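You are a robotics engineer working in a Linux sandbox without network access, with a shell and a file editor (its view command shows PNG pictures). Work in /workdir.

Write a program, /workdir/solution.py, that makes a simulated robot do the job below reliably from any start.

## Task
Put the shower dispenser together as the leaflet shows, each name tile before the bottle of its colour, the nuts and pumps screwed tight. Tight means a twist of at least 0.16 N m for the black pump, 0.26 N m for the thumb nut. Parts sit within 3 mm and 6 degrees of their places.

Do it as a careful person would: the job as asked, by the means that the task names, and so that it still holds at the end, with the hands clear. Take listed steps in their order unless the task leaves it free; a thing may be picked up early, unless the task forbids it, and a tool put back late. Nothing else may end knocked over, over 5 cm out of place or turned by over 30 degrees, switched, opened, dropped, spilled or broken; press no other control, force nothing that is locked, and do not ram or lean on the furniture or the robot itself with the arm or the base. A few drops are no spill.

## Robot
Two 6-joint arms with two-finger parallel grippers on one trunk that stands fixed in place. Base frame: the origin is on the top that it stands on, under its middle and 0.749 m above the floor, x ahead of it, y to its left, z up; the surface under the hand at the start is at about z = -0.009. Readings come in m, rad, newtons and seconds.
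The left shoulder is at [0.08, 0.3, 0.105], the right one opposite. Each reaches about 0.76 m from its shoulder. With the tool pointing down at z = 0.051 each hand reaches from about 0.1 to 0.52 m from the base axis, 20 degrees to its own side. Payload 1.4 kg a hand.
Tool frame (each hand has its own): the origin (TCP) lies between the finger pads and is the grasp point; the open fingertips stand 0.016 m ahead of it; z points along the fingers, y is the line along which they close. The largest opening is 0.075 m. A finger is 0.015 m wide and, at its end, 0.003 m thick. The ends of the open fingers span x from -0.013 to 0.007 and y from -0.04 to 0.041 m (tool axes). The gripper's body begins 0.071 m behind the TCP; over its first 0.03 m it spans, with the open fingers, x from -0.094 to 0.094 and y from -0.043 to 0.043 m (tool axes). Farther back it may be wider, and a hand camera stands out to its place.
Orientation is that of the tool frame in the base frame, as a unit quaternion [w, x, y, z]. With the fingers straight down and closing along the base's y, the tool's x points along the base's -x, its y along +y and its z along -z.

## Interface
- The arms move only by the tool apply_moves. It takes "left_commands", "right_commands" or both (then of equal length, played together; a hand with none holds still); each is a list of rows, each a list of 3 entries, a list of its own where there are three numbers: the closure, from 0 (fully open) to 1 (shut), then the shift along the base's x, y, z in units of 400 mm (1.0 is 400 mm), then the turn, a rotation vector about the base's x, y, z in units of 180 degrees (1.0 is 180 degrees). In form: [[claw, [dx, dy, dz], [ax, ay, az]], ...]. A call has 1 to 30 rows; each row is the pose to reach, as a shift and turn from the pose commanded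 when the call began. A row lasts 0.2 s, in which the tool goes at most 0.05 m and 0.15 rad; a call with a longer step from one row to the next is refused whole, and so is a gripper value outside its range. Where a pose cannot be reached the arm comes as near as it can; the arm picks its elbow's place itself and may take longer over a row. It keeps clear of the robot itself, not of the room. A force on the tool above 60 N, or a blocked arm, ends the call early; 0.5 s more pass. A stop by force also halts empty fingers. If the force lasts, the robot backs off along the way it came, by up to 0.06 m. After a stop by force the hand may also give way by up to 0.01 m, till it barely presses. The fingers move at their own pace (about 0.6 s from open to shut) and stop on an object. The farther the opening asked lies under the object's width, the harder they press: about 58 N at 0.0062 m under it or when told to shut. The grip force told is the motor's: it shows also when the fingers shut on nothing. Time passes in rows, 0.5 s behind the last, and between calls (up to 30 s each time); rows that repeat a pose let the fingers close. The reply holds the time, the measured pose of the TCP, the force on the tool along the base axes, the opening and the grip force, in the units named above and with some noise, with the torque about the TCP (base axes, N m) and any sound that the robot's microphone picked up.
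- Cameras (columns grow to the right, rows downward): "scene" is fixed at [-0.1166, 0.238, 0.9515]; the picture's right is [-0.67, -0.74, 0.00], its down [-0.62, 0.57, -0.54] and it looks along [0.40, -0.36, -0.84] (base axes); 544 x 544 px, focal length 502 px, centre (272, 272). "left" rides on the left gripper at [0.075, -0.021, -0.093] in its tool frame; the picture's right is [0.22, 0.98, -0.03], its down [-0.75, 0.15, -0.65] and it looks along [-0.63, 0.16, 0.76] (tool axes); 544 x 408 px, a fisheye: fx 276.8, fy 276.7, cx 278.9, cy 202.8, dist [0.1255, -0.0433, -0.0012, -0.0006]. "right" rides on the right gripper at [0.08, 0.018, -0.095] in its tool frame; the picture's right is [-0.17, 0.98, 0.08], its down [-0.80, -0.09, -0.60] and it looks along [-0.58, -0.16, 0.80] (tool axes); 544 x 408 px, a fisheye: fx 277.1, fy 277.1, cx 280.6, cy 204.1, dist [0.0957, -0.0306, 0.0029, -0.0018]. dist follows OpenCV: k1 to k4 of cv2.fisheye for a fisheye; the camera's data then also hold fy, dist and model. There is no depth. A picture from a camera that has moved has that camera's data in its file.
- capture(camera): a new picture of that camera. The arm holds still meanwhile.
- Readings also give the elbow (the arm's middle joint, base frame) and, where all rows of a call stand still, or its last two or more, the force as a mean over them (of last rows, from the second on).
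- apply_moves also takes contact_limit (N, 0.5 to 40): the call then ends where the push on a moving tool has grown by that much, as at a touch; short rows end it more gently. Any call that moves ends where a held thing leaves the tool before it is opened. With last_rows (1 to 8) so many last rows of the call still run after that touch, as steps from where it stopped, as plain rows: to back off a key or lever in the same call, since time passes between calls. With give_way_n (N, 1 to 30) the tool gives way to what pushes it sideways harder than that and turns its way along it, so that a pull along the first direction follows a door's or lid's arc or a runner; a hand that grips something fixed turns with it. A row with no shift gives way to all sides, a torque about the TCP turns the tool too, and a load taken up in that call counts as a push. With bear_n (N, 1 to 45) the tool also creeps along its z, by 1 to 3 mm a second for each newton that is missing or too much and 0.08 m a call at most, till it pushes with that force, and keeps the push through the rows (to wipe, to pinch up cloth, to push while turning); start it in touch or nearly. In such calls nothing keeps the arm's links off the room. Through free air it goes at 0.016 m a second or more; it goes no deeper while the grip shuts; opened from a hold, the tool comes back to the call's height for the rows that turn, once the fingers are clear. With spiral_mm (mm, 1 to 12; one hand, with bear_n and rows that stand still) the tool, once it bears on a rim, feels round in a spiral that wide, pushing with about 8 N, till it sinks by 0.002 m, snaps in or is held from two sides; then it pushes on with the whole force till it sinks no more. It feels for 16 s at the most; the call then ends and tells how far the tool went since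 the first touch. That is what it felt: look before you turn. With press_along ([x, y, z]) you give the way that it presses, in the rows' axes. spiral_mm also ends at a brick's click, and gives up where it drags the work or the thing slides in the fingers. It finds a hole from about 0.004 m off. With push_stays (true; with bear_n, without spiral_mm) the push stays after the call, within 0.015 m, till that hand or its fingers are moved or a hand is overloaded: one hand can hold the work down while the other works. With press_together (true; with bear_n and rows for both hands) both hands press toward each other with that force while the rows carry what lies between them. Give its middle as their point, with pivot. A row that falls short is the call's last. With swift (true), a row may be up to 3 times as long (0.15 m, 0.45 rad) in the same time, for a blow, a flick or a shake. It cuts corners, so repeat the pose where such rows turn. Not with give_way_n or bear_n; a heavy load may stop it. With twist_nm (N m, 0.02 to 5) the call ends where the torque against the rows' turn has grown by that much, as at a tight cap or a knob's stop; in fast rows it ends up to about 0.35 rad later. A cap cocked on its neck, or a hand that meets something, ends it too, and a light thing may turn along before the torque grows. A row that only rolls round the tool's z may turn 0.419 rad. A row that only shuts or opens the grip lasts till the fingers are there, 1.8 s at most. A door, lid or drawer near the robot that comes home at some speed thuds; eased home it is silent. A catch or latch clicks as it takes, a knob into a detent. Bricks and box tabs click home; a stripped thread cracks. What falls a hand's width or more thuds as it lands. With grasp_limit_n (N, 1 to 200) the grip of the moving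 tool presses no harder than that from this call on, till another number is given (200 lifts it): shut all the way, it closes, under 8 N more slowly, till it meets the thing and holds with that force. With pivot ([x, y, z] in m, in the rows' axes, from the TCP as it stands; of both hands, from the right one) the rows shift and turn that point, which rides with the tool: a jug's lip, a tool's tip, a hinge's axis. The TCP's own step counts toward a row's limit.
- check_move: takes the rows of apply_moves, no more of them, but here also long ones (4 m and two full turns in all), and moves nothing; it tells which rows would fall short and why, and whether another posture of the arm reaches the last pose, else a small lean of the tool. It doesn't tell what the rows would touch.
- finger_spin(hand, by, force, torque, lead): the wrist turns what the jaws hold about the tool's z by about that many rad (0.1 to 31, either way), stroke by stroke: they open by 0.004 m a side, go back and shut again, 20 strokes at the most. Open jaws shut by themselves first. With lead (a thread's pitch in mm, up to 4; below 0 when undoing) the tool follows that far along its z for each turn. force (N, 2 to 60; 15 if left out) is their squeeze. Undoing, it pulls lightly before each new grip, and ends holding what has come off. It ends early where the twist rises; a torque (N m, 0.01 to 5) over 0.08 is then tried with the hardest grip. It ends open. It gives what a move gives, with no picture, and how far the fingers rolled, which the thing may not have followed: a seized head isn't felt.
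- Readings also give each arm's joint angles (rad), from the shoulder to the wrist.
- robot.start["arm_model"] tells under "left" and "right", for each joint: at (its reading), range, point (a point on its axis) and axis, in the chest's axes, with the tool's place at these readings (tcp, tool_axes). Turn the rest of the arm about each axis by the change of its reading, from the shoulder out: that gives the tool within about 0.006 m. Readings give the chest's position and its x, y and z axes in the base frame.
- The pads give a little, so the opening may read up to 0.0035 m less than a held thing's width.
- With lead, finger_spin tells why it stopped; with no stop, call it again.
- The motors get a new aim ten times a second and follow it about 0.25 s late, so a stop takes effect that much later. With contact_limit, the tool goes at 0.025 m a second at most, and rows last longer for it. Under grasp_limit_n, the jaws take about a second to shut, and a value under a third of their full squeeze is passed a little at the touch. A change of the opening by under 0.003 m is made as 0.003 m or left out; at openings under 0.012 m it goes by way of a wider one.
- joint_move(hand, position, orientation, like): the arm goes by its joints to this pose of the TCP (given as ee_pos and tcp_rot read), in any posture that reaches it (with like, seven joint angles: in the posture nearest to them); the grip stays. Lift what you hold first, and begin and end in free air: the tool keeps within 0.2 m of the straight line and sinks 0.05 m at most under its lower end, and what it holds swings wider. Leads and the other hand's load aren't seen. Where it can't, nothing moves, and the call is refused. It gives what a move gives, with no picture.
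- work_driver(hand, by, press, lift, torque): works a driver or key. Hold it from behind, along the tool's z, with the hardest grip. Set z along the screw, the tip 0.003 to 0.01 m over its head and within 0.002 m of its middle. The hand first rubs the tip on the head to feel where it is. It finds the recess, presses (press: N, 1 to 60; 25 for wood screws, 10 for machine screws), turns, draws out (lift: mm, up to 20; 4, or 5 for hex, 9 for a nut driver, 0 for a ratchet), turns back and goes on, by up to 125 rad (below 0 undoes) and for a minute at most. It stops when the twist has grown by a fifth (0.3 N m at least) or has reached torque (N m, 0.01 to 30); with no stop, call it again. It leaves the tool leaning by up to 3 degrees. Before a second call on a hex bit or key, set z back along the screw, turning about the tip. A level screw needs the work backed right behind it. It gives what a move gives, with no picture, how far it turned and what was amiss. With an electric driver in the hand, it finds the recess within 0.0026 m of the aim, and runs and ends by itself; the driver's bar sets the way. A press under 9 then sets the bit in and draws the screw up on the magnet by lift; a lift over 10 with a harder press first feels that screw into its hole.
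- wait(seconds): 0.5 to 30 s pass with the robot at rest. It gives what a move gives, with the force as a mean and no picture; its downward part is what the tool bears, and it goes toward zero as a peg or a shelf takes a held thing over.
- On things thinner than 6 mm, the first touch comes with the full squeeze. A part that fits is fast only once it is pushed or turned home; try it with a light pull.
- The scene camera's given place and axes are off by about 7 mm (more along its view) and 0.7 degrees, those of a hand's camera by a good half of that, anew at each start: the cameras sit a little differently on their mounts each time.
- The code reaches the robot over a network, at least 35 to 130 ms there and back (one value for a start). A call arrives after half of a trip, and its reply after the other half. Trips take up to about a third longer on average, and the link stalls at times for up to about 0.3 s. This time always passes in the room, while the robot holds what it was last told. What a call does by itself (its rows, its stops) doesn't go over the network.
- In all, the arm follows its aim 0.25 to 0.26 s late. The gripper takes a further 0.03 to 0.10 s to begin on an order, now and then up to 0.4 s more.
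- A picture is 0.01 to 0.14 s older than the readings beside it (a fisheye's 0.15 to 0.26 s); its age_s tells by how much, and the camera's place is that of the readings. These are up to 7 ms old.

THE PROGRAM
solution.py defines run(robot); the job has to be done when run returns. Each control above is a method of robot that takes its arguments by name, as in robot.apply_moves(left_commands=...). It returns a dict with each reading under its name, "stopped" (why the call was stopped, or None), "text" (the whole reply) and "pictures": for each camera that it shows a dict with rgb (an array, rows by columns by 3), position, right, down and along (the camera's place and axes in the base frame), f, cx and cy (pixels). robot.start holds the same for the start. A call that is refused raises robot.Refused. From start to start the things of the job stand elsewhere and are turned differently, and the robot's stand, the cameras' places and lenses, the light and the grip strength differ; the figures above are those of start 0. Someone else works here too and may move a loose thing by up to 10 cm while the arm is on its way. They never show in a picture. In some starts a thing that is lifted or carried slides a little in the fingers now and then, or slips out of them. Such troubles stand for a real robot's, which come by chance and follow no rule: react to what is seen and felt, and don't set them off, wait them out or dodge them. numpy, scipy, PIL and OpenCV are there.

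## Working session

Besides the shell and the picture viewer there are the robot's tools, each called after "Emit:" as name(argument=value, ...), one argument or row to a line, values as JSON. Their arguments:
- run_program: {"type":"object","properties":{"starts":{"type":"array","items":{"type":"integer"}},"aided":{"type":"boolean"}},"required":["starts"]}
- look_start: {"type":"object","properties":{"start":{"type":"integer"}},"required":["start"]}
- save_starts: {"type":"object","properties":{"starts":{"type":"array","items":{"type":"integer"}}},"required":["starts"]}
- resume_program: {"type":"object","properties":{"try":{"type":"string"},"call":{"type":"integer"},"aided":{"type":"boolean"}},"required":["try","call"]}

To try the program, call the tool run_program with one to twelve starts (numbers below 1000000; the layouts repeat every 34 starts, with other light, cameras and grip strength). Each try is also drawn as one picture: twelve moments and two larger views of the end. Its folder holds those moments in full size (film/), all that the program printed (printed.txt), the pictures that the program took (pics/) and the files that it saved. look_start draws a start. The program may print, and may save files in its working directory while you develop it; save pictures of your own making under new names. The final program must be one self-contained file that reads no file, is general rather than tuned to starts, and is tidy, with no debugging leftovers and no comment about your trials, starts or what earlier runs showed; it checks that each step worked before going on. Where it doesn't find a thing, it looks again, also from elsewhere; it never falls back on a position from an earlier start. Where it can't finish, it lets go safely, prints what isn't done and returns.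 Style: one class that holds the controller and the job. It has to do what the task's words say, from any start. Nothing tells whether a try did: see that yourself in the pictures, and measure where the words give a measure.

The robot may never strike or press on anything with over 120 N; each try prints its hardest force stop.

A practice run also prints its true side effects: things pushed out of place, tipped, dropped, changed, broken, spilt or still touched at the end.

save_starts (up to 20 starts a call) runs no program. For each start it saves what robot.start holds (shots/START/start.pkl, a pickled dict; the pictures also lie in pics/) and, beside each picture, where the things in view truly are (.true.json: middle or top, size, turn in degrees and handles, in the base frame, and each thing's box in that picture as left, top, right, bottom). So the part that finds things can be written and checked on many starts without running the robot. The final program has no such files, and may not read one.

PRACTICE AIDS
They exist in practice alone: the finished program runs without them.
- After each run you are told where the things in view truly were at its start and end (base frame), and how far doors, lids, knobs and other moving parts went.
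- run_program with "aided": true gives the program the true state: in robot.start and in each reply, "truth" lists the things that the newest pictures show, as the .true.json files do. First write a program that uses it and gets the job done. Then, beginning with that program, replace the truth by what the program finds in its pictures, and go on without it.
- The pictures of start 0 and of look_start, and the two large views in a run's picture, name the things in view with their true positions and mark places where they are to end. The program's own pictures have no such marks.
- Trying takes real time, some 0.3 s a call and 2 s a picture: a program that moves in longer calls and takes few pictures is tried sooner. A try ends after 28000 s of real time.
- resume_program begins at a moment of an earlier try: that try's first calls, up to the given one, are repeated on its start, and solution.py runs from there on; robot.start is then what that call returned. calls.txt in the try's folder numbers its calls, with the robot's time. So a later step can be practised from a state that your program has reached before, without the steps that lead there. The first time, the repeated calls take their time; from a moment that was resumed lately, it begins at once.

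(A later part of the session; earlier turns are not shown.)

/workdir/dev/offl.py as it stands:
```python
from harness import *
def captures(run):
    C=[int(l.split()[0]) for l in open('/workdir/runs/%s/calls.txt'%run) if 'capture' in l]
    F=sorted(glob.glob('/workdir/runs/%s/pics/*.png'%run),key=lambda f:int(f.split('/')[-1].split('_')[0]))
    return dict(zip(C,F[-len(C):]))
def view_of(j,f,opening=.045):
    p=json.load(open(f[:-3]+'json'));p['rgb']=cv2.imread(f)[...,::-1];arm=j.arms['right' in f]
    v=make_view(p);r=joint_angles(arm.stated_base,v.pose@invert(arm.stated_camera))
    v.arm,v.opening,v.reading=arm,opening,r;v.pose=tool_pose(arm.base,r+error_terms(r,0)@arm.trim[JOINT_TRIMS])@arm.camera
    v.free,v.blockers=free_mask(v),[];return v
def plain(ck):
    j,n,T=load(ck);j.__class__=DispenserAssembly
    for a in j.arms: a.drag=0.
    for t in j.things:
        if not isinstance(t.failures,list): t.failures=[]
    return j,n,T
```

Emit:
run_program(
  starts=[125,126,127,128,129,130,131,132,133,134,135,136],
)

```text
start 125: the program ran to its end; ended at 3548 s after 1724 calls; force stops 0; side effects: none; picture: runs/048_start125/film.png
truly, at the start (base frame, m): orange bottle middle [0.448, 0.016, 0.062], turned 73.0 degrees; orange name tile middle [0.294, 0.201, 0.019], turned -88.0 degrees; cream bottle middle [0.143, 0.086, 0.062], turned 5.0 degrees; cream name tile middle [0.291, 0.275, 0.019], turned 92.0 degrees; teal bottle middle [0.448, 0.151, 0.062], turned -110.0 degrees; teal name tile middle [0.296, 0.127, 0.019], turned -88.0 degrees; locking bar middle [0.181, -0.143, 0.014], turned 90.0 degrees; black pump middle [0.255, -0.618, 0.009], turned -150.0 degrees; black pump middle [0.442, -0.194, 0.01], turned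 -22.0 degrees; black pump middle [0.166, -0.41, 0.01], turned 74.0 degrees; thumb nut middle [0.208, -0.635, 0.004], turned -151.0 degrees; thumb nut middle [0.428, -0.433, 0.004], turned -155.0 degrees; tile holder middle [0.294, 0.201, 0.004], turned -88.0 degrees; dispenser stand middle [0.322, -0.153, 0.061], turned -92.0 degrees; pump holder middle [0.358, -0.527, 0.046], turned -80.0 degrees; bar rest middle [0.181, -0.143, 0.004], turned -106.0 degrees
truly, at the end (base frame, m): orange bottle middle [0.329, -0.078, 0.07], turned -4.0 degrees; orange name tile middle [0.274, -0.076, 0.029], turned -93.0 degrees; cream bottle middle [0.326, -0.152, 0.07], turned -94.0 degrees; cream name tile middle [0.271, -0.149, 0.029], turned -93.0 degrees; teal bottle middle [0.323, -0.226, 0.07], turned -93.0 degrees; teal name tile middle [0.268, -0.224, 0.029], turned -93.0 degrees; locking bar middle [0.327, -0.152, 0.112], turned -92.0 degrees; black pump middle [0.321, -0.147, 0.101], turned -135.0 degrees; black pump middle [0.322, -0.077, 0.101], turned -98.0 degrees; thumb nut middle [0.32, -0.28, 0.122], turned 119.0 degrees; thumb nut middle [0.332, -0.024, 0.122], turned 79.0 degrees; tile holder middle [0.293, 0.2, 0.004], turned -89.0 degrees; dispenser stand middle [0.31, -0.151, 0.061], turned -93.0 degrees
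A nut is tight after 6.69 turns.
A nut is tight after 6.63 turns.
A pump is tight after 1.75 turns.
A pump is tight after 1.76 turns.
A pump is tight after 1.78 turns.
The dispenser is assembled.

start 126: the program ran to its end; ended at 3953 s after 1931 calls; force stops 0; side effects: none; picture: runs/048_start126/film.png
truly, at the start (base frame, m): orange bottle middle [0.499, -0.13, 0.069], turned 26.0 degrees; orange name tile middle [0.28, -0.012, 0.024], turned 83.0 degrees; cream bottle middle [0.39, 0.036, 0.069], turned 177.0 degrees; cream name tile middle [0.3, 0.144, 0.024], turned 83.0 degrees; teal bottle middle [0.178, 0.157, 0.069], turned 40.0 degrees; teal name tile middle [0.29, 0.066, 0.024], turned 83.0 degrees; locking bar middle [0.212, -0.246, 0.017], turned 88.0 degrees; black pump middle [0.146, -0.431, 0.013], turned -164.0 degrees; black pump middle [0.174, -0.49, 0.015], turned 95.0 degrees; black pump middle [0.478, -0.339, 0.029], turned 42.0 degrees; thumb nut middle [0.282, -0.638, 0.008], turned 172.0 degrees; thumb nut middle [0.312, -0.568, 0.008], turned 81.0 degrees; dispenser stand middle [0.349, -0.228, 0.068], turned -88.0 degrees; bar rest middle [0.211, -0.247, 0.007], turned -92.0 degrees; pump holder middle [0.414, -0.55, 0.11], turned -97.0 degrees; leaflet middle [0.664, -0.226, 0.135], turned -90.0 degrees
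truly, at the end (base frame, m): orange bottle middle [0.365, -0.149, 0.077], turned 90.0 degrees; orange name tile middle [0.306, -0.151, 0.034], turned 92.0 degrees; cream bottle middle [0.367, -0.228, 0.077], turned -179.0 degrees; cream name tile middle [0.309, -0.229, 0.034], turned 92.0 degrees; teal bottle middle [0.37, -0.306, 0.077], turned 91.0 degrees; teal name tile middle [0.311, -0.308, 0.034], turned 91.0 degrees; locking bar middle [0.366, -0.228, 0.122], turned 92.0 degrees; black pump middle [0.375, -0.312, 0.111], turned 42.0 degrees; black pump middle [0.369, -0.235, 0.111], turned 11.0 degrees; black pump middle [0.368, -0.156, 0.111], turned 27.0 degrees; thumb nut middle [0.372, -0.363, 0.133], turned -128.0 degrees; thumb nut middle [0.363, -0.092, 0.133], turned 45.0 degrees; dispenser stand middle [0.351, -0.228, 0.068], turned -88.0 degrees; bar rest middle [0.211, -0.247, 0.007], turned -92.0 degrees; pump holder middle [0.414, -0.55, 0.11], turned -97.0 degrees
A nut is tight after 6.03 turns.
A nut is tight after 6.07 turns.
A pump is tight after 2.43 turns.
A pump is tight after 2.43 turns.
A pump is tight after 2.42 turns.
The dispenser is assembled.

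start 127: the program ran to its end; ended at 3916 s after 1850 calls; force stops 0; side effects: none; picture: runs/048_start127/film.png
truly, at the start (base frame, m): orange bottle middle [0.308, 0.426, 0.066], turned -148.0 degrees; orange name tile middle [0.221, 0.53, 0.021], turned -86.0 degrees; cream bottle middle [0.05, 0.478, 0.066], turned 99.0 degrees; cream name tile middle [0.227, 0.452, 0.021], turned 94.0 degrees; teal bottle middle [0.346, 0.574, 0.066], turned 4.0 degrees; teal name tile middle [0.234, 0.374, 0.021], turned 95.0 degrees; locking bar middle [0.174, 0.14, 0.015], turned 91.0 degrees; black pump middle [0.364, -0.217, 0.024], turned 128.0 degrees; black pump middle [0.58, -0.124, 0.019], turned -104.0 degrees; black pump middle [0.146, -0.055, 0.024], turned 128.0 degrees; thumb nut middle [0.016, -0.106, 0.005], turned -6.0 degrees; thumb nut middle [0.287, -0.143, 0.005], turned 109.0 degrees; leaflet middle [0.522, 0.26, 0.123], turned -86.0 degrees; pump holder middle [0.52, -0.159, 0.05], turned -120.0 degrees; dispenser stand middle [0.316, 0.127, 0.065], turned -77.0 degrees; tile holder middle [0.227, 0.452, 0.006], turned -86.0 degrees
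truly, at the end (base frame, m): orange bottle middle [0.323, 0.211, 0.075], turned 103.0 degrees; orange name tile middle [0.266, 0.197, 0.032], turned -76.0 degrees; cream bottle middle [0.341, 0.135, 0.075], turned 13.0 degrees; cream name tile middle [0.285, 0.121, 0.032], turned 103.0 degrees; teal bottle middle [0.359, 0.059, 0.075], turned -78.0 degrees; teal name tile middle [0.302, 0.046, 0.032], turned -78.0 degrees; locking bar middle [0.34, 0.136, 0.119], turned 104.0 degrees; black pump middle [0.348, 0.139, 0.108], turned 118.0 degrees; black pump middle [0.329, 0.214, 0.108], turned 117.0 degrees; black pump middle [0.363, 0.065, 0.108], turned 142.0 degrees; thumb nut middle [0.309, 0.267, 0.13], turned 68.0 degrees; leaflet middle [0.522, 0.26, 0.123], turned -86.0 degrees
A nut is tight after 5.24 turns.
A nut is tight after 5.25 turns.
A pump is tight after 2.25 turns.
A pump is tight after 2.25 turns.
A pump is tight after 2.26 turns.
The dispenser is assembled.

start 128: the program ran to its end; ended at 3368 s after 1605 calls; force stops 0; side effects: none; picture: runs/048_start128/film.png
truly, at the start (base frame, m): orange bottle middle [0.422, -0.122, 0.06], turned -10.0 degrees; orange name tile middle [0.18, 0.075, 0.019], turned 100.0 degrees; cream bottle middle [0.335, 0.219, 0.06], turned 118.0 degrees; cream name tile middle [0.193, 0.005, 0.019], turned 100.0 degrees; teal bottle middle [0.343, 0.048, 0.06], turned 140.0 degrees; teal name tile middle [0.206, -0.065, 0.019], turned 100.0 degrees; locking bar middle [0.213, -0.281, 0.014], turned 94.0 degrees; black pump middle [0.397, -0.763, 0.009], turned -36.0 degrees; black pump middle [0.387, -0.312, 0.021], turned 56.0 degrees; black pump middle [0.062, -0.485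, 0.009], turned -122.0 degrees; thumb nut middle [0.207, -0.592, 0.004], turned 121.0 degrees; thumb nut middle [0.105, -0.448, 0.004], turned 39.0 degrees; dispenser stand middle [0.32, -0.305, 0.059], turned -83.0 degrees; bar rest middle [0.213, -0.281, 0.004], turned -86.0 degrees; leaflet middle [0.638, -0.244, 0.131], turned -87.0 degrees; pump holder middle [0.373, -0.615, 0.096], turned -116.0 degrees
truly, at the end (base frame, m): orange bottle middle [0.328, -0.233, 0.067], turned -82.0 degrees; orange name tile middle [0.275, -0.24, 0.028], turned 98.0 degrees; cream bottle middle [0.337, -0.303, 0.067], turned 7.0 degrees; cream name tile middle [0.285, -0.309, 0.028], turned -82.0 degrees; teal bottle middle [0.347, -0.373, 0.067], turned 9.0 degrees; teal name tile middle [0.294, -0.38, 0.028], turned 99.0 degrees; locking bar middle [0.336, -0.304, 0.108], turned -83.0 degrees; black pump middle [0.334, -0.23, 0.097], turned 116.0 degrees; black pump middle [0.336, -0.296, 0.097], turned -166.0 degrees; black pump middle [0.346, -0.366, 0.097], turned -176.0 degrees; thumb nut middle [0.321, -0.181, 0.118], turned -22.0 degrees; thumb nut middle [0.353, -0.425, 0.118], turned 30.0 degrees; dispenser stand middle [0.322, -0.305, 0.059], turned -82.0 degrees; bar rest middle [0.213, -0.281, 0.004], turned -86.0 degrees
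A nut is tight after 5.72 turns.
A nut is tight after 5.67 turns.
A pump is tight after 1.99 turns.
A pump is tight after 1.99 turns.
A pump is tight after 2.00 turns.
The dispenser is assembled.

start 129: the program ran to its end; ended at 4071 s after 1981 calls; force stops 0; side effects: none; picture: runs/048_start129/film.png
truly, at the start (base frame, m): orange bottle middle [0.46, 0.002, 0.061], turned 30.0 degrees; orange name tile middle [0.196, 0.361, 0.016], turned -87.0 degrees; cream bottle middle [0.251, 0.501, 0.061], turned 31.0 degrees; cream name tile middle [0.192, 0.439, 0.016], turned 93.0 degrees; teal bottle middle [0.424, 0.417, 0.061], turned 22.0 degrees; teal name tile middle [0.2, 0.284, 0.016], turned -87.0 degrees; locking bar middle [0.207, 0.071, 0.01], turned 94.0 degrees; black pump middle [0.406, -0.098, 0.009], turned 44.0 degrees; black pump middle [0.33, -0.368, 0.019], turned -145.0 degrees; black pump middle [0.229, -0.264, 0.005], turned -155.0 degrees; thumb nut middle [0.127, 0.011, 0.0], turned -68.0 degrees; thumb nut middle [0.154, -0.151, 0.0], turned 155.0 degrees; pump holder middle [0.386, -0.252, 0.044], turned -80.0 degrees; dispenser stand middle [0.34, 0.09, 0.06], turned -90.0 degrees; tile holder middle [0.196, 0.361, 0.001], turned -87.0 degrees; bar rest middle [0.205, 0.071, 0.0], turned -86.0 degrees
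truly, at the end (base frame, m): orange bottle middle [0.358, 0.167, 0.069], turned -1.0 degrees; orange name tile middle [0.301, 0.169, 0.026], turned 90.0 degrees; cream bottle middle [0.358, 0.09, 0.069], turned -1.0 degrees; cream name tile middle [0.3, 0.091, 0.026], turned 89.0 degrees; teal bottle middle [0.357, 0.012, 0.069], turned -2.0 degrees; teal name tile middle [0.299, 0.013, 0.026], turned 90.0 degrees; locking bar middle [0.356, 0.09, 0.113], turned 90.0 degrees; black pump middle [0.362, 0.007, 0.102], turned 39.0 degrees; black pump middle [0.365, 0.169, 0.102], turned 102.0 degrees; black pump middle [0.364, 0.087, 0.102], turned 64.0 degrees; thumb nut middle [0.356, -0.045, 0.124], turned -4.0 degrees; thumb nut middle [0.359, 0.225, 0.124], turned -21.0 degrees; pump holder middle [0.386, -0.252, 0.044], turned -80.0 degrees; tile holder middle [0.198, 0.362, 0.001], turned -87.0 degrees
Mishap: stopped in row 6 (left hand): the held thing left the tool; the commanded pose is now the measured one
A nut is tight after 5.81 turns.
A nut is tight after 5.81 turns.
A pump is tight after 2.34 turns.
Mishap: stopped in row 29 (right hand): the arm was blocked; the commanded pose is now the measured one
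A pump is tight after 2.34 turns.
A pump is tight after 2.33 turns.
The dispenser is assembled.

start 130: the program ran to its end; ended at 3428 s after 1708 calls; force stops 0; side effects: none; picture: runs/048_start130/film.png
truly, at the start (base frame, m): orange bottle middle [0.449, -0.157, 0.056], turned 166.0 degrees; orange name tile middle [0.346, 0.104, 0.015], turned 73.0 degrees; cream bottle middle [0.154, 0.131, 0.056], turned 47.0 degrees; cream name tile middle [0.389, 0.24, 0.015], turned 73.0 degrees; teal bottle middle [0.087, -0.084, 0.056], turned 107.0 degrees; teal name tile middle [0.367, 0.172, 0.015], turned 73.0 degrees; locking bar middle [0.211, -0.187, 0.01], turned 90.0 degrees; black pump middle [0.327, -0.604, 0.012], turned 144.0 degrees; black pump middle [0.548, -0.443, 0.012], turned -5.0 degrees; black pump middle [0.245, -0.465, 0.017], turned -133.0 degrees; thumb nut middle [0.239, -0.442, 0.0], turned -128.0 degrees; thumb nut middle [0.145, -0.18, 0.0], turned 166.0 degrees; tile holder middle [0.367, 0.172, 0.001], turned -107.0 degrees; pump holder middle [0.497, -0.457, 0.041], turned -85.0 degrees; bar rest middle [0.214, -0.19, 0.0], turned -91.0 degrees; dispenser stand middle [0.328, -0.158, 0.055], turned -90.0 degrees
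truly, at the end (base frame, m): orange bottle middle [0.341, -0.086, 0.064], turned 88.0 degrees; orange name tile middle [0.288, -0.086, 0.025], turned 89.0 degrees; cream bottle middle [0.341, -0.158, 0.064], turned -91.0 degrees; cream name tile middle [0.288, -0.157, 0.025], turned 90.0 degrees; teal bottle middle [0.341, -0.229, 0.064], turned 179.0 degrees; teal name tile middle [0.287, -0.229, 0.025], turned -91.0 degrees; locking bar middle [0.342, -0.158, 0.105], turned -90.0 degrees; black pump middle [0.344, -0.151, 0.094], turned 161.0 degrees; black pump middle [0.341, -0.222, 0.094], turned 178.0 degrees; black pump middle [0.336, -0.082, 0.094], turned -124.0 degrees; thumb nut middle [0.342, -0.033, 0.115], turned -20.0 degrees; thumb nut middle [0.341, -0.282, 0.115], turned -119.0 degrees; bar rest middle [0.214, -0.19, 0.0], turned -91.0 degrees; dispenser stand middle [0.326, -0.158, 0.055], turned -90.0 degrees
A nut is tight after 5.11 turns.
A nut is tight after 5.09 turns.
A pump is tight after 1.93 turns.
A pump is tight after 1.92 turns.
A pump is tight after 1.93 turns.
The dispenser is assembled.

start 131: the program ran to its end; ended at 3844 s after 1825 calls; force stops 0; side effects: none; picture: runs/048_start131/film.png
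truly, at the start (base frame, m): orange bottle middle [0.42, 0.357, 0.062], turned 129.0 degrees; orange name tile middle [0.22, 0.244, 0.016], turned 72.0 degrees; cream bottle middle [0.184, 0.411, 0.062], turned 108.0 degrees; cream name tile middle [0.246, 0.319, 0.016], turned 70.0 degrees; teal bottle middle [0.346, 0.448, 0.062], turned 12.0 degrees; teal name tile middle [0.273, 0.394, 0.016], turned 70.0 degrees; locking bar middle [0.228, -0.009, 0.008], turned -97.0 degrees; black pump middle [0.446, -0.226, 0.005], turned 12.0 degrees; black pump middle [0.22, -0.318, 0.005], turned -70.0 degrees; black pump middle [0.283, -0.311, 0.005], turned -42.0 degrees; thumb nut middle [0.121, 0.042, 0.0], turned 84.0 degrees; thumb nut middle [0.273, -0.197, 0.0], turned 162.0 degrees; pump holder middle [0.386, -0.3, 0.045], turned -70.0 degrees; tile holder middle [0.246, 0.319, 0.0], turned -110.0 degrees; leaflet middle [0.633, -0.146, 0.133], turned -97.0 degrees; dispenser stand middle [0.328, 0.006, 0.06], turned -95.0 degrees
truly, at the end (base frame, m): orange bottle middle [0.351, 0.084, 0.07], turned -6.0 degrees; orange name tile middle [0.292, 0.089, 0.027], turned -95.0 degrees; cream bottle middle [0.344, 0.005, 0.07], turned -6.0 degrees; cream name tile middle [0.286, 0.009, 0.027], turned 85.0 degrees; teal bottle middle [0.338, -0.074, 0.07], turned -6.0 degrees; teal name tile middle [0.279, -0.068, 0.027], turned 85.0 degrees; locking bar middle [0.344, 0.005, 0.115], turned -95.0 degrees; black pump middle [0.345, -0.071, 0.104], turned 116.0 degrees; black pump middle [0.355, 0.091, 0.104], turned 150.0 degrees; black pump middle [0.35, 0.01, 0.104], turned 134.0 degrees; thumb nut middle [0.333, -0.132, 0.127], turned -130.0 degrees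; thumb nut middle [0.356, 0.142, 0.127], turned 20.0 degrees; pump holder middle [0.386, -0.3, 0.045], turned -70.0 degrees; tile holder middle [0.246, 0.319, 0.0], turned -109.0 degrees
A nut is tight after 7.30 turns.
A nut is tight after 7.33 turns.
A pump is tight after 2.12 turns.
A pump is tight after 2.12 turns.
A pump is tight after 2.13 turns.
The dispenser is assembled.

start 132: the program ran to its end; ended at 3407 s after 1637 calls; force stops 0; side effects: none; picture: runs/048_start132/film.png
truly, at the start (base frame, m): orange bottle middle [0.297, 0.403, 0.059], turned -39.0 degrees; orange name tile middle [0.246, 0.304, 0.016], turned 108.0 degrees; cream bottle middle [0.353, 0.606, 0.059], turned -62.0 degrees; cream name tile middle [0.2, 0.448, 0.016], turned 108.0 degrees; teal bottle middle [0.43, 0.156, 0.059], turned -162.0 degrees; teal name tile middle [0.223, 0.376, 0.016], turned 108.0 degrees; locking bar middle [0.14, 0.081, 0.011], turned -81.0 degrees; black pump middle [0.286, -0.398, 0.005], turned -117.0 degrees; black pump middle [0.456, -0.399, 0.018], turned 64.0 degrees; black pump middle [0.376, -0.33, 0.006], turned 19.0 degrees; thumb nut middle [0.031, -0.094, 0.0], turned 46.0 degrees; thumb nut middle [0.421, 0.075, 0.0], turned 43.0 degrees; pump holder middle [0.473, -0.247, 0.043], turned -82.0 degrees; tile holder middle [0.223, 0.376, 0.001], turned -72.0 degrees; dispenser stand middle [0.292, 0.062, 0.058], turned -78.0 degrees
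truly, at the end (base frame, m): orange bottle middle [0.297, 0.142, 0.067], turned -169.0 degrees; orange name tile middle [0.242, 0.131, 0.026], turned 101.0 degrees; cream bottle middle [0.311, 0.067, 0.067], turned -80.0 degrees; cream name tile middle [0.256, 0.057, 0.026], turned 101.0 degrees; teal bottle middle [0.326, -0.007, 0.067], turned -170.0 degrees; teal name tile middle [0.271, -0.017, 0.026], turned 101.0 degrees; locking bar middle [0.312, 0.067, 0.111], turned -79.0 degrees; black pump middle [0.308, 0.074, 0.099], turned -150.0 degrees; black pump middle [0.29, 0.14, 0.099], turned -76.0 degrees; black pump middle [0.318, -0.005, 0.099], turned -103.0 degrees; thumb nut middle [0.336, -0.061, 0.121], turned 31.0 degrees; thumb nut middle [0.286, 0.196, 0.121], turned 165.0 degrees; tile holder middle [0.225, 0.377, 0.001], turned -72.0 degrees; pump holder middle [0.473, -0.247, 0.043], turned -82.0 degrees
A nut is tight after 5.81 turns.
A nut is tight after 5.86 turns.
A pump is tight after 1.79 turns.
A pump is tight after 1.80 turns.
A pump is tight after 1.79 turns.
The dispenser is assembled.

start 133: the program ran to its end; ended at 3403 s after 1684 calls; force stops 0; side effects: none; picture: runs/048_start133/film.png
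truly, at the start (base frame, m): orange bottle middle [0.172, 0.125, 0.063], turned -101.0 degrees; orange name tile middle [0.272, 0.075, 0.017], turned 94.0 degrees; cream bottle middle [0.366, 0.32, 0.063], turned -100.0 degrees; cream name tile middle [0.262, 0.236, 0.017], turned 94.0 degrees; teal bottle middle [0.132, 0.209, 0.063], turned -126.0 degrees; teal name tile middle [0.267, 0.156, 0.017], turned 94.0 degrees; locking bar middle [0.183, -0.199, 0.011], turned -83.0 degrees; black pump middle [0.173, -0.481, 0.015], turned 48.0 degrees; black pump middle [0.427, -0.474, 0.006], turned 145.0 degrees; black pump middle [0.388, -0.66, 0.006], turned -97.0 degrees; thumb nut middle [0.167, -0.489, 0.001], turned 50.0 degrees; dispenser stand middle [0.332, -0.192, 0.062], turned -87.0 degrees; pump holder middle [0.38, -0.489, 0.046], turned -82.0 degrees; leaflet middle [0.556, -0.141, 0.121], turned -91.0 degrees; tile holder middle [0.267, 0.156, 0.001], turned -86.0 degrees; bar rest middle [0.183, -0.199, 0.0], turned -97.0 degrees
truly, at the end (base frame, m): orange bottle middle [0.343, -0.11, 0.072], turned -87.0 degrees; orange name tile middle [0.283, -0.114, 0.028], turned 93.0 degrees; cream bottle middle [0.347, -0.19, 0.072], turned -178.0 degrees; cream name tile middle [0.288, -0.194, 0.028], turned -87.0 degrees; teal bottle middle [0.352, -0.27, 0.072], turned 92.0 degrees; teal name tile middle [0.292, -0.274, 0.028], turned 93.0 degrees; locking bar middle [0.347, -0.189, 0.118], turned 93.0 degrees; black pump middle [0.354, -0.194, 0.106], turned 62.0 degrees; black pump middle [0.339, -0.103, 0.106], turned -155.0 degrees; black pump middle [0.35, -0.263, 0.106], turned -168.0 degrees; thumb nut middle [0.355, -0.329, 0.129],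 turned 131.0 degrees; thumb nut middle [0.339, -0.051, 0.129], turned -11.0 degrees; dispenser stand middle [0.33, -0.191, 0.062], turned -87.0 degrees; pump holder middle [0.38, -0.489, 0.046], turned -82.0 degrees; tile holder middle [0.264, 0.156, 0.001], turned -86.0 degrees; bar rest middle [0.182, -0.199, 0.0], turned -97.0 degrees
A nut is tight after 6.75 turns.
A nut is tight after 6.74 turns.
A pump is tight after 1.86 turns.
A pump is tight after 1.86 turns.
A pump is tight after 1.87 turns.
The dispenser is assembled.

start 134: the program ran to its end; ended at 3940 s after 1898 calls; force stops 0; side effects: none; picture: runs/048_start134/film.png
truly, at the start (base frame, m): orange bottle middle [0.428, 0.363, 0.06], turned 98.0 degrees; orange name tile middle [0.29, 0.253, 0.016], turned -118.0 degrees; cream bottle middle [0.343, 0.48, 0.06], turned 171.0 degrees; cream name tile middle [0.254, 0.185, 0.016], turned -118.0 degrees; teal bottle middle [0.458, -0.066, 0.06], turned -122.0 degrees; teal name tile middle [0.327, 0.321, 0.016], turned 62.0 degrees; locking bar middle [0.178, -0.075, 0.008], turned 91.0 degrees; black pump middle [0.429, 0.049, 0.013], turned -57.0 degrees; black pump middle [0.317, -0.299, 0.015], turned 7.0 degrees; black pump middle [0.412, -0.233, 0.018], turned 5.0 degrees; thumb nut middle [0.261, -0.472, 0.0], turned -130.0 degrees; thumb nut middle [0.444, -0.258, 0.0], turned 38.0 degrees; pump holder middle [0.353, -0.352, 0.044], turned -79.0 degrees; tile holder middle [0.29, 0.253, 0.0], turned -118.0 degrees; dispenser stand middle [0.289, -0.049, 0.059], turned -86.0 degrees; leaflet middle [0.625, 0.057, 0.115], turned -77.0 degrees
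truly, at the end (base frame, m): orange bottle middle [0.3, 0.031, 0.069], turned 2.0 degrees; orange name tile middle [0.243, 0.028, 0.026], turned -87.0 degrees; cream bottle middle [0.305, -0.046, 0.069], turned -178.0 degrees; cream name tile middle [0.247, -0.05, 0.026], turned -87.0 degrees; teal bottle middle [0.309, -0.124, 0.069], turned -88.0 degrees; teal name tile middle [0.252, -0.127, 0.026], turned 93.0 degrees; locking bar middle [0.304, -0.047, 0.113], turned 93.0 degrees; black pump middle [0.299, -0.041, 0.101], turned -131.0 degrees; black pump middle [0.302, -0.121, 0.101], turned -114.0 degrees; black pump middle [0.296, 0.025, 0.101], turned -40.0 degrees; thumb nut middle [0.312, -0.18, 0.124], turned 24.0 degrees; pump holder middle [0.353, -0.352, 0.044], turned -79.0 degrees; tile holder middle [0.292, 0.253, 0.0], turned -118.0 degrees
Mishap: the left arm falls short
A nut is tight after 6.88 turns.
A nut is tight after 6.89 turns.
A pump is tight after 1.76 turns.
A pump is tight after 1.76 turns.
A pump is tight after 1.77 turns.
The dispenser is assembled.

start 135: the program ran to its end; ended at 3820 s after 1918 calls; force stops 0; side effects: none; picture: runs/048_start135/film.png
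truly, at the start (base frame, m): orange bottle middle [0.462, 0.389, 0.061], turned -168.0 degrees; orange name tile middle [0.293, 0.299, 0.016], turned 68.0 degrees; cream bottle middle [0.446, 0.227, 0.061], turned 137.0 degrees; cream name tile middle [0.352, 0.441, 0.016], turned 68.0 degrees; teal bottle middle [0.173, 0.326, 0.061], turned -163.0 degrees; teal name tile middle [0.322, 0.37, 0.016], turned 68.0 degrees; locking bar middle [0.174, 0.07, 0.01], turned 86.0 degrees; black pump middle [0.144, -0.107, 0.009], turned -45.0 degrees; black pump middle [0.459, -0.214, 0.014], turned -149.0 degrees; black pump middle [0.171, -0.338, 0.019], turned -134.0 degrees; thumb nut middle [0.034, -0.154, 0.001], turned 140.0 degrees; thumb nut middle [0.205, -0.174, 0.001], turned 151.0 degrees; pump holder middle [0.324, -0.311, 0.044], turned -75.0 degrees; tile holder middle [0.322, 0.37, 0.001], turned -112.0 degrees; dispenser stand middle [0.327, 0.033, 0.06], turned -93.0 degrees; bar rest middle [0.176, 0.073, 0.0], turned -91.0 degrees
truly, at the end (base frame, m): orange bottle middle [0.346, 0.11, 0.069], turned 86.0 degrees; orange name tile middle [0.288, 0.114, 0.027], turned -93.0 degrees; cream bottle middle [0.342, 0.033, 0.069], turned 176.0 degrees; cream name tile middle [0.285, 0.036, 0.027], turned 87.0 degrees; teal bottle middle [0.338, -0.044, 0.069], turned -4.0 degrees; teal name tile middle [0.281, -0.04, 0.027], turned 87.0 degrees; locking bar middle [0.343, 0.034, 0.113], turned 87.0 degrees; black pump middle [0.34, 0.041, 0.102], turned -165.0 degrees; black pump middle [0.332, -0.04, 0.102], turned -122.0 degrees; black pump middle [0.338, 0.11, 0.102], turned -87.0 degrees; thumb nut middle [0.349, 0.167, 0.124], turned 117.0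 degrees; thumb nut middle [0.335, -0.1, 0.124], turned 87.0 degrees; pump holder middle [0.324, -0.311, 0.044], turned -75.0 degrees; tile holder middle [0.324, 0.37, 0.001], turned -112.0 degrees
A nut is tight after 6.07 turns.
A nut is tight after 6.08 turns.
A pump is tight after 1.87 turns.
A pump is tight after 1.86 turns.
A pump is tight after 1.86 turns.
Mishap: stopped in row 28 (left hand): the held thing left the tool; the commanded pose is now the measured one
The dispenser is assembled.

start 136: the program ran to its end; ended at 3654 s after 1806 calls; force stops 0; side effects: none; picture: runs/048_start136/film.png
truly, at the start (base frame, m): orange bottle middle [0.406, 0.202, 0.062], turned 49.0 degrees; orange name tile middle [0.264, 0.168, 0.015], turned -93.0 degrees; cream bottle middle [0.109, -0.017, 0.062], turned -9.0 degrees; cream name tile middle [0.26, 0.088, 0.015], turned -93.0 degrees; teal bottle middle [0.442, -0.17, 0.062], turned -24.0 degrees; teal name tile middle [0.257, 0.007, 0.015], turned 87.0 degrees; locking bar middle [0.185, -0.17, 0.007], turned 92.0 degrees; black pump middle [0.108, -0.559, 0.012], turned -121.0 degrees; black pump middle [0.195, -0.596, 0.011], turned -61.0 degrees; black pump middle [0.451, -0.374, 0.012], turned 58.0 degrees; thumb nut middle [0.085, -0.492, -0.001], turned 129.0 degrees; thumb nut middle [0.176, -0.577, -0.001], turned -165.0 degrees; dispenser stand middle [0.326, -0.236, 0.061], turned -88.0 degrees; tile holder middle [0.26, 0.088, -0.001], turned -93.0 degrees; pump holder middle [0.382, -0.567, 0.104], turned -57.0 degrees; bar rest middle [0.185, -0.17, -0.003], turned -95.0 degrees
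truly, at the end (base frame, m): orange bottle middle [0.341, -0.155, 0.07], turned 1.0 degrees; orange name tile middle [0.281, -0.157, 0.026], turned -88.0 degrees; cream bottle middle [0.343, -0.235, 0.07], turned -89.0 degrees; cream name tile middle [0.283, -0.238, 0.026], turned -88.0 degrees; teal bottle middle [0.346, -0.316, 0.07], turned 90.0 degrees; teal name tile middle [0.286, -0.318, 0.026], turned -88.0 degrees; locking bar middle [0.342, -0.236, 0.117], turned -88.0 degrees; black pump middle [0.351, -0.237, 0.105], turned 77.0 degrees; black pump middle [0.348, -0.158, 0.105], turned 69.0 degrees; black pump middle [0.352, -0.321, 0.105], turned 50.0 degrees; thumb nut middle [0.348, -0.376, 0.128], turned -65.0 degrees; thumb nut middle [0.339, -0.095, 0.128], turned 19.0 degrees; dispenser stand middle [0.326, -0.236, 0.061], turned -88.0 degrees; pump holder middle [0.382, -0.567, 0.104], turned -57.0 degrees
A nut is tight after 6.83 turns.
A nut is tight after 6.84 turns.
A pump is tight after 2.20 turns.
A pump is tight after 2.20 turns.
A pump is tight after 2.21 turns.
The dispenser is assembled.
```

```bash
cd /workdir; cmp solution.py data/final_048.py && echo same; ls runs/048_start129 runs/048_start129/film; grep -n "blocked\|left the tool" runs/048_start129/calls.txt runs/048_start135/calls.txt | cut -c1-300
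```

```text
same
runs/048_start129:
calls.txt
film
film.png
pics
printed.txt
solution.py

runs/048_start129/film:
00_0s.png
01_80s.png
02_154s.png
03_368s.png
04_701s.png
05_1080s.png
06_1329s.png
07_1818s.png
08_2485s.png
09_3217s.png
10_3567s.png
11_4071s.png
```

View /workdir/runs/048_start129/film.png

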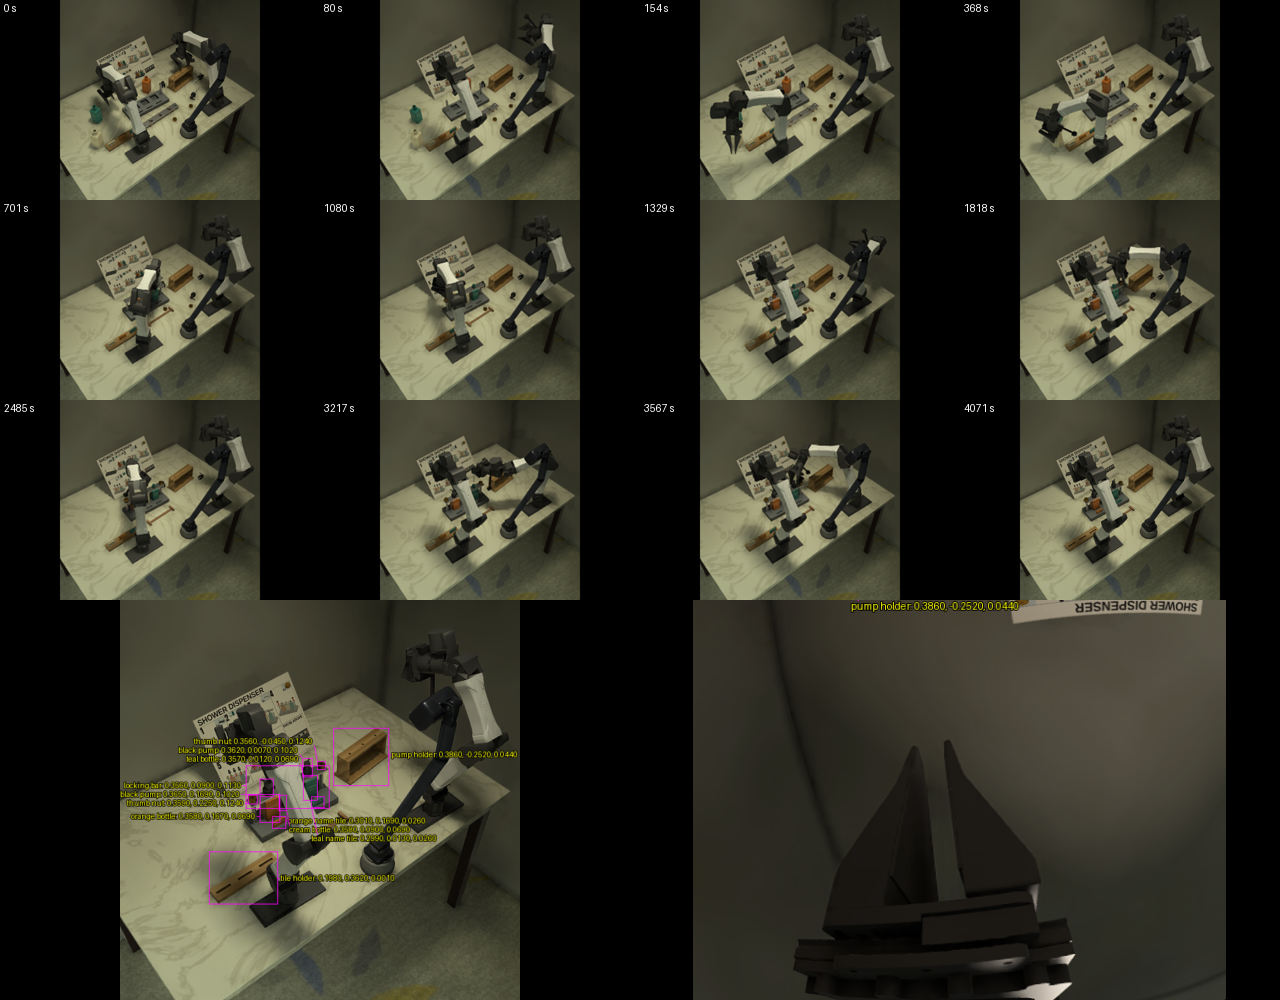

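```bash
cd /workdir; python - <<'EOF'
import glob,cv2,numpy as np
T=[]
for s in range(125,137):
    f=sorted(glob.glob('runs/048_start%d/pics/*.png'%s),key=lambda p:int(p.split('/')[-1].split('_')[0]))
    f=[x for x in f if 'scene' not in x]
    print(s,len(f),f[-2:])
    im=cv2.imread(f[-1]); im=np.clip(255*(im/255.)**.7,0,255).astype('uint8')
    cv2.putText(im,str(s),(8,28),0,.9,(0,255,255),2);T.append(im)
cv2.imwrite('v/end048.png',np.vstack([np.hstack(T[i:i+3]) for i in range(0,12,3)]))
EOF
head -c 600 runs/048_start129/calls.txt; cat dev/t_track.py
```

```text
125 306 ['runs/048_start125/pics/1795_right.png', 'runs/048_start125/pics/1797_right.png']
126 359 ['runs/048_start126/pics/2003_right.png', 'runs/048_start126/pics/2005_right.png']
127 357 ['runs/048_start127/pics/1921_right.png', 'runs/048_start127/pics/1924_right.png']
128 303 ['runs/048_start128/pics/1675_right.png', 'runs/048_start128/pics/1677_right.png']
129 428 ['runs/048_start129/pics/2055_left.png', 'runs/048_start129/pics/2057_left.png']
130 326 ['runs/048_start130/pics/1778_right.png', 'runs/048_start130/pics/1781_right.png']
131 335 ['runs/048_start131/pics/1895_left.png', 'runs/048_start131/pics/1898_left.png']
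132 328 ['runs/048_start132/pics/1708_left.png', 'runs/048_start132/pics/1710_left.png']
133 311 ['runs/048_start133/pics/1754_right.png', 'runs/048_start133/pics/1756_right.png']
134 367 ['runs/048_start134/pics/1971_left.png', 'runs/048_start134/pics/1973_left.png']
135 386 ['runs/048_start135/pics/1992_left.png', 'runs/048_start135/pics/1994_left.png']
136 314 ['runs/048_start136/pics/1876_right.png', 'runs/048_start136/pics/1879_right.png']
1 4.0 s apply_moves
2 7.8 s apply_moves
3 14.5 s apply_moves
4 16.0 s apply_moves
5 16.1 s capture
6 18.6 s apply_moves
7 18.7 s capture
8 21.4 s apply_moves
9 21.5 s capture
10 23.3 s apply_moves
11 23.4 s capture
12 28.3 s apply_moves
13 28.4 s capture
14 31.7 s apply_moves
15 31.8 s capture
16 35.0 s apply_moves
17 35.1 s capture
18 40.6 s apply_moves
19 40.7 s capture
20 43.4 s apply_moves
21 43.5 s capture
22 46.1 s apply_moves
23 46.2 s capture
24 51.7 s apply_moves
25 51.8 s capture
26 55.0 s apply_moves
27 55.2 s capture
28 58.6 s apply_moves
29 58.7 s capture
30 61.8 s apply_moves
31 """t_track.py RUN: recalibrate from the saved pictures and follow the stand"""
from offl import *
def pic(f):
    p=json.load(open(f[:-3]+'json'));p['rgb']=cv2.imread(f)[...,::-1];return p
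def rebuild(run):
    k=run.split('start')[1]
    start=pickle.load(open('/workdir/shots/%s/start.pkl'%k,'rb'))
    j=DispenserAssembly(Record(start=start));C=captures(run);views=[];last={}
    for n,f in C.items():
        if n>112: break
        v=view_of(j,f,.013);h=np.sign(v.reading[0]-last.get(v.arm.name,0));last[v.arm.name]=v.reading[0]
        v.terms=error_terms(v.reading,h);views.append(v)
    calibrate(j.arms,views[:36],(32,10));j.find_stand(views[:36]);j.recalibrate(views)
    return j,C
if __name__=='__main__':
  run=sys.argv[1];j,C=rebuild(run);p0=j.stand.pose;prev=p0
  T={int(l.split()[0]):float(l.split()[1]) for l in open('/workdir/runs/%s/calls.txt'%run)}
  JM=[int(l.split()[0]) for l in open('/workdir/runs/%s/calls.txt'%run) if 'joint_move' in l][::2];pn=0
  print(run,'scale %.3f'%j.scale,p0[:2,3],yaw_of(p0)/DEG,'stops at',JM)
  for n,f in C.items():
    if n<=112: continue
    v=view_of(j,f)
    fits=[j.fit_stand([v],j.stand.pose,first+(.006,.003,.002,.001)) for first in ((),(.018,.012,.008),(.03,.02,.012,.008))]
    fit=max(fits,key=lambda f:f.share)
    if fit.count>120 and fit.share>.33:
        j.stand.pose=fit.pose;g=gap(prev,fit.pose)
        if length(g[:2])>.003 or abs(g[5])>1.2*DEG:
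            G=gap(p0,fit.pose);print(n,'t%.0f'%T[n],v.arm.name[0],'%.2f'%fit.share,'step %.0f %.0f %.1f'%(*g[:2]*1e3,g[5]/DEG),' total %.0f %.0f %.1f'%(*G[:2]*1e3,G[5]/DEG),'stops',[m for m in JM if pn<m<n]);prev=fit.pose;pn=n
```

View /workdir/v/end048.png

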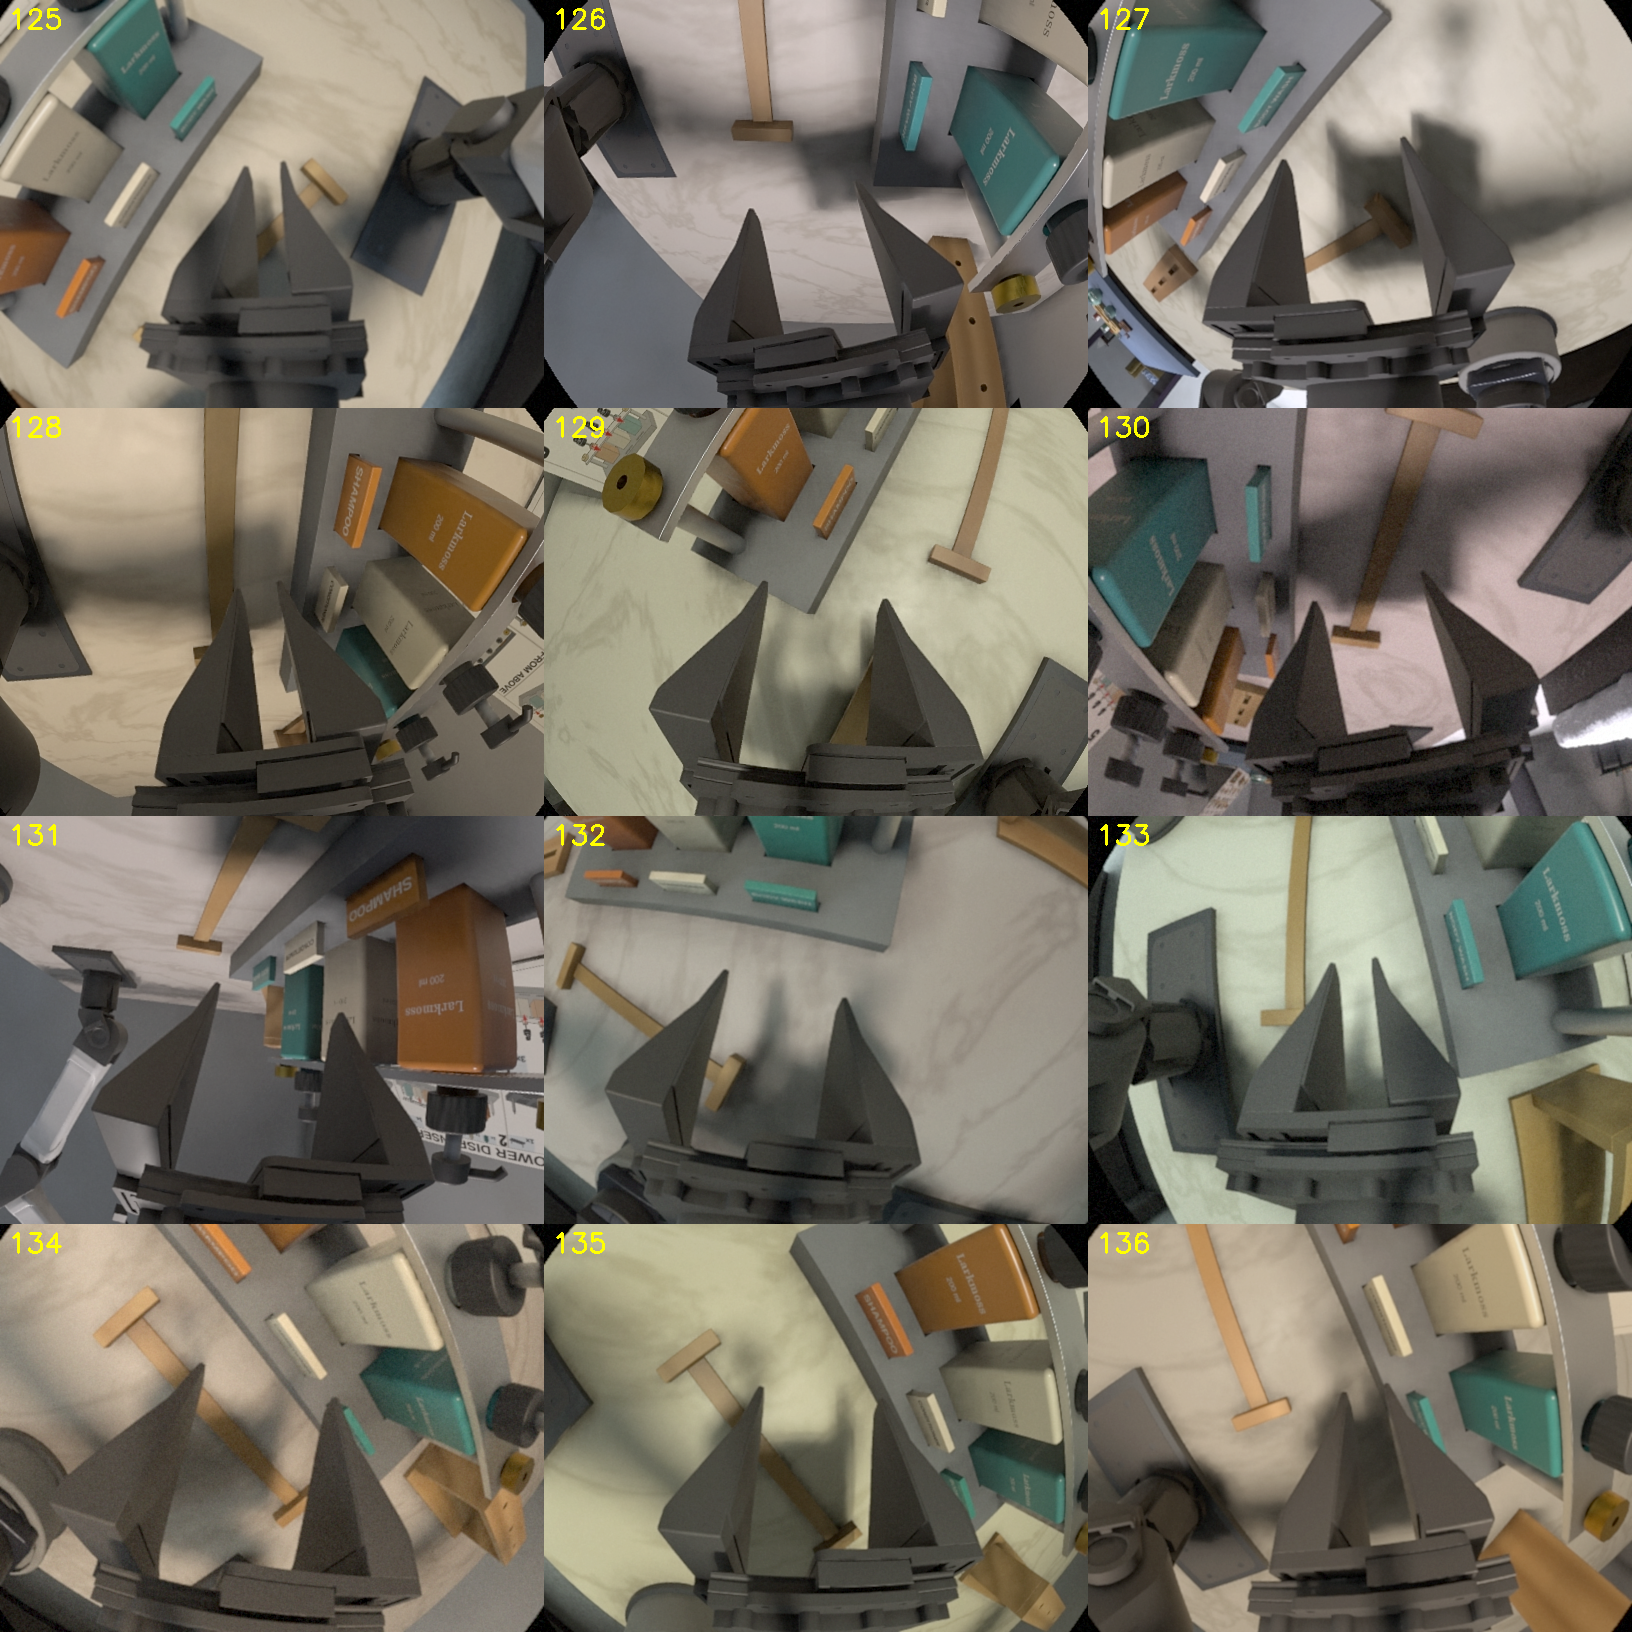

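Emit:
save_starts(
  starts=[125,126,127,128,129,130,131,132,133,134,135,136],
)

```text
shots/125: start.pkl, pics/000_scene.true.json, pics/000_right.true.json, pics/000_left.true.json
shots/126: start.pkl, pics/000_scene.true.json, pics/000_right.true.json, pics/000_left.true.json
shots/127: start.pkl, pics/000_scene.true.json, pics/000_right.true.json, pics/000_left.true.json
shots/128: start.pkl, pics/000_scene.true.json, pics/000_right.true.json, pics/000_left.true.json
shots/129: start.pkl, pics/000_scene.true.json, pics/000_right.true.json, pics/000_left.true.json
shots/130: start.pkl, pics/000_scene.true.json, pics/000_right.true.json, pics/000_left.true.json
shots/131: start.pkl, pics/000_scene.true.json, pics/000_right.true.json, pics/000_left.true.json
shots/132: start.pkl, pics/000_scene.true.json, pics/000_right.true.json, pics/000_left.true.json
shots/133: start.pkl, pics/000_scene.true.json, pics/000_right.true.json, pics/000_left.true.json
shots/134: start.pkl, pics/000_scene.true.json, pics/000_right.true.json, pics/000_left.true.json
shots/135: start.pkl, pics/000_scene.true.json, pics/000_right.true.json, pics/000_left.true.json
shots/136: start.pkl, pics/000_scene.true.json, pics/000_right.true.json, pics/000_left.true.json
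```

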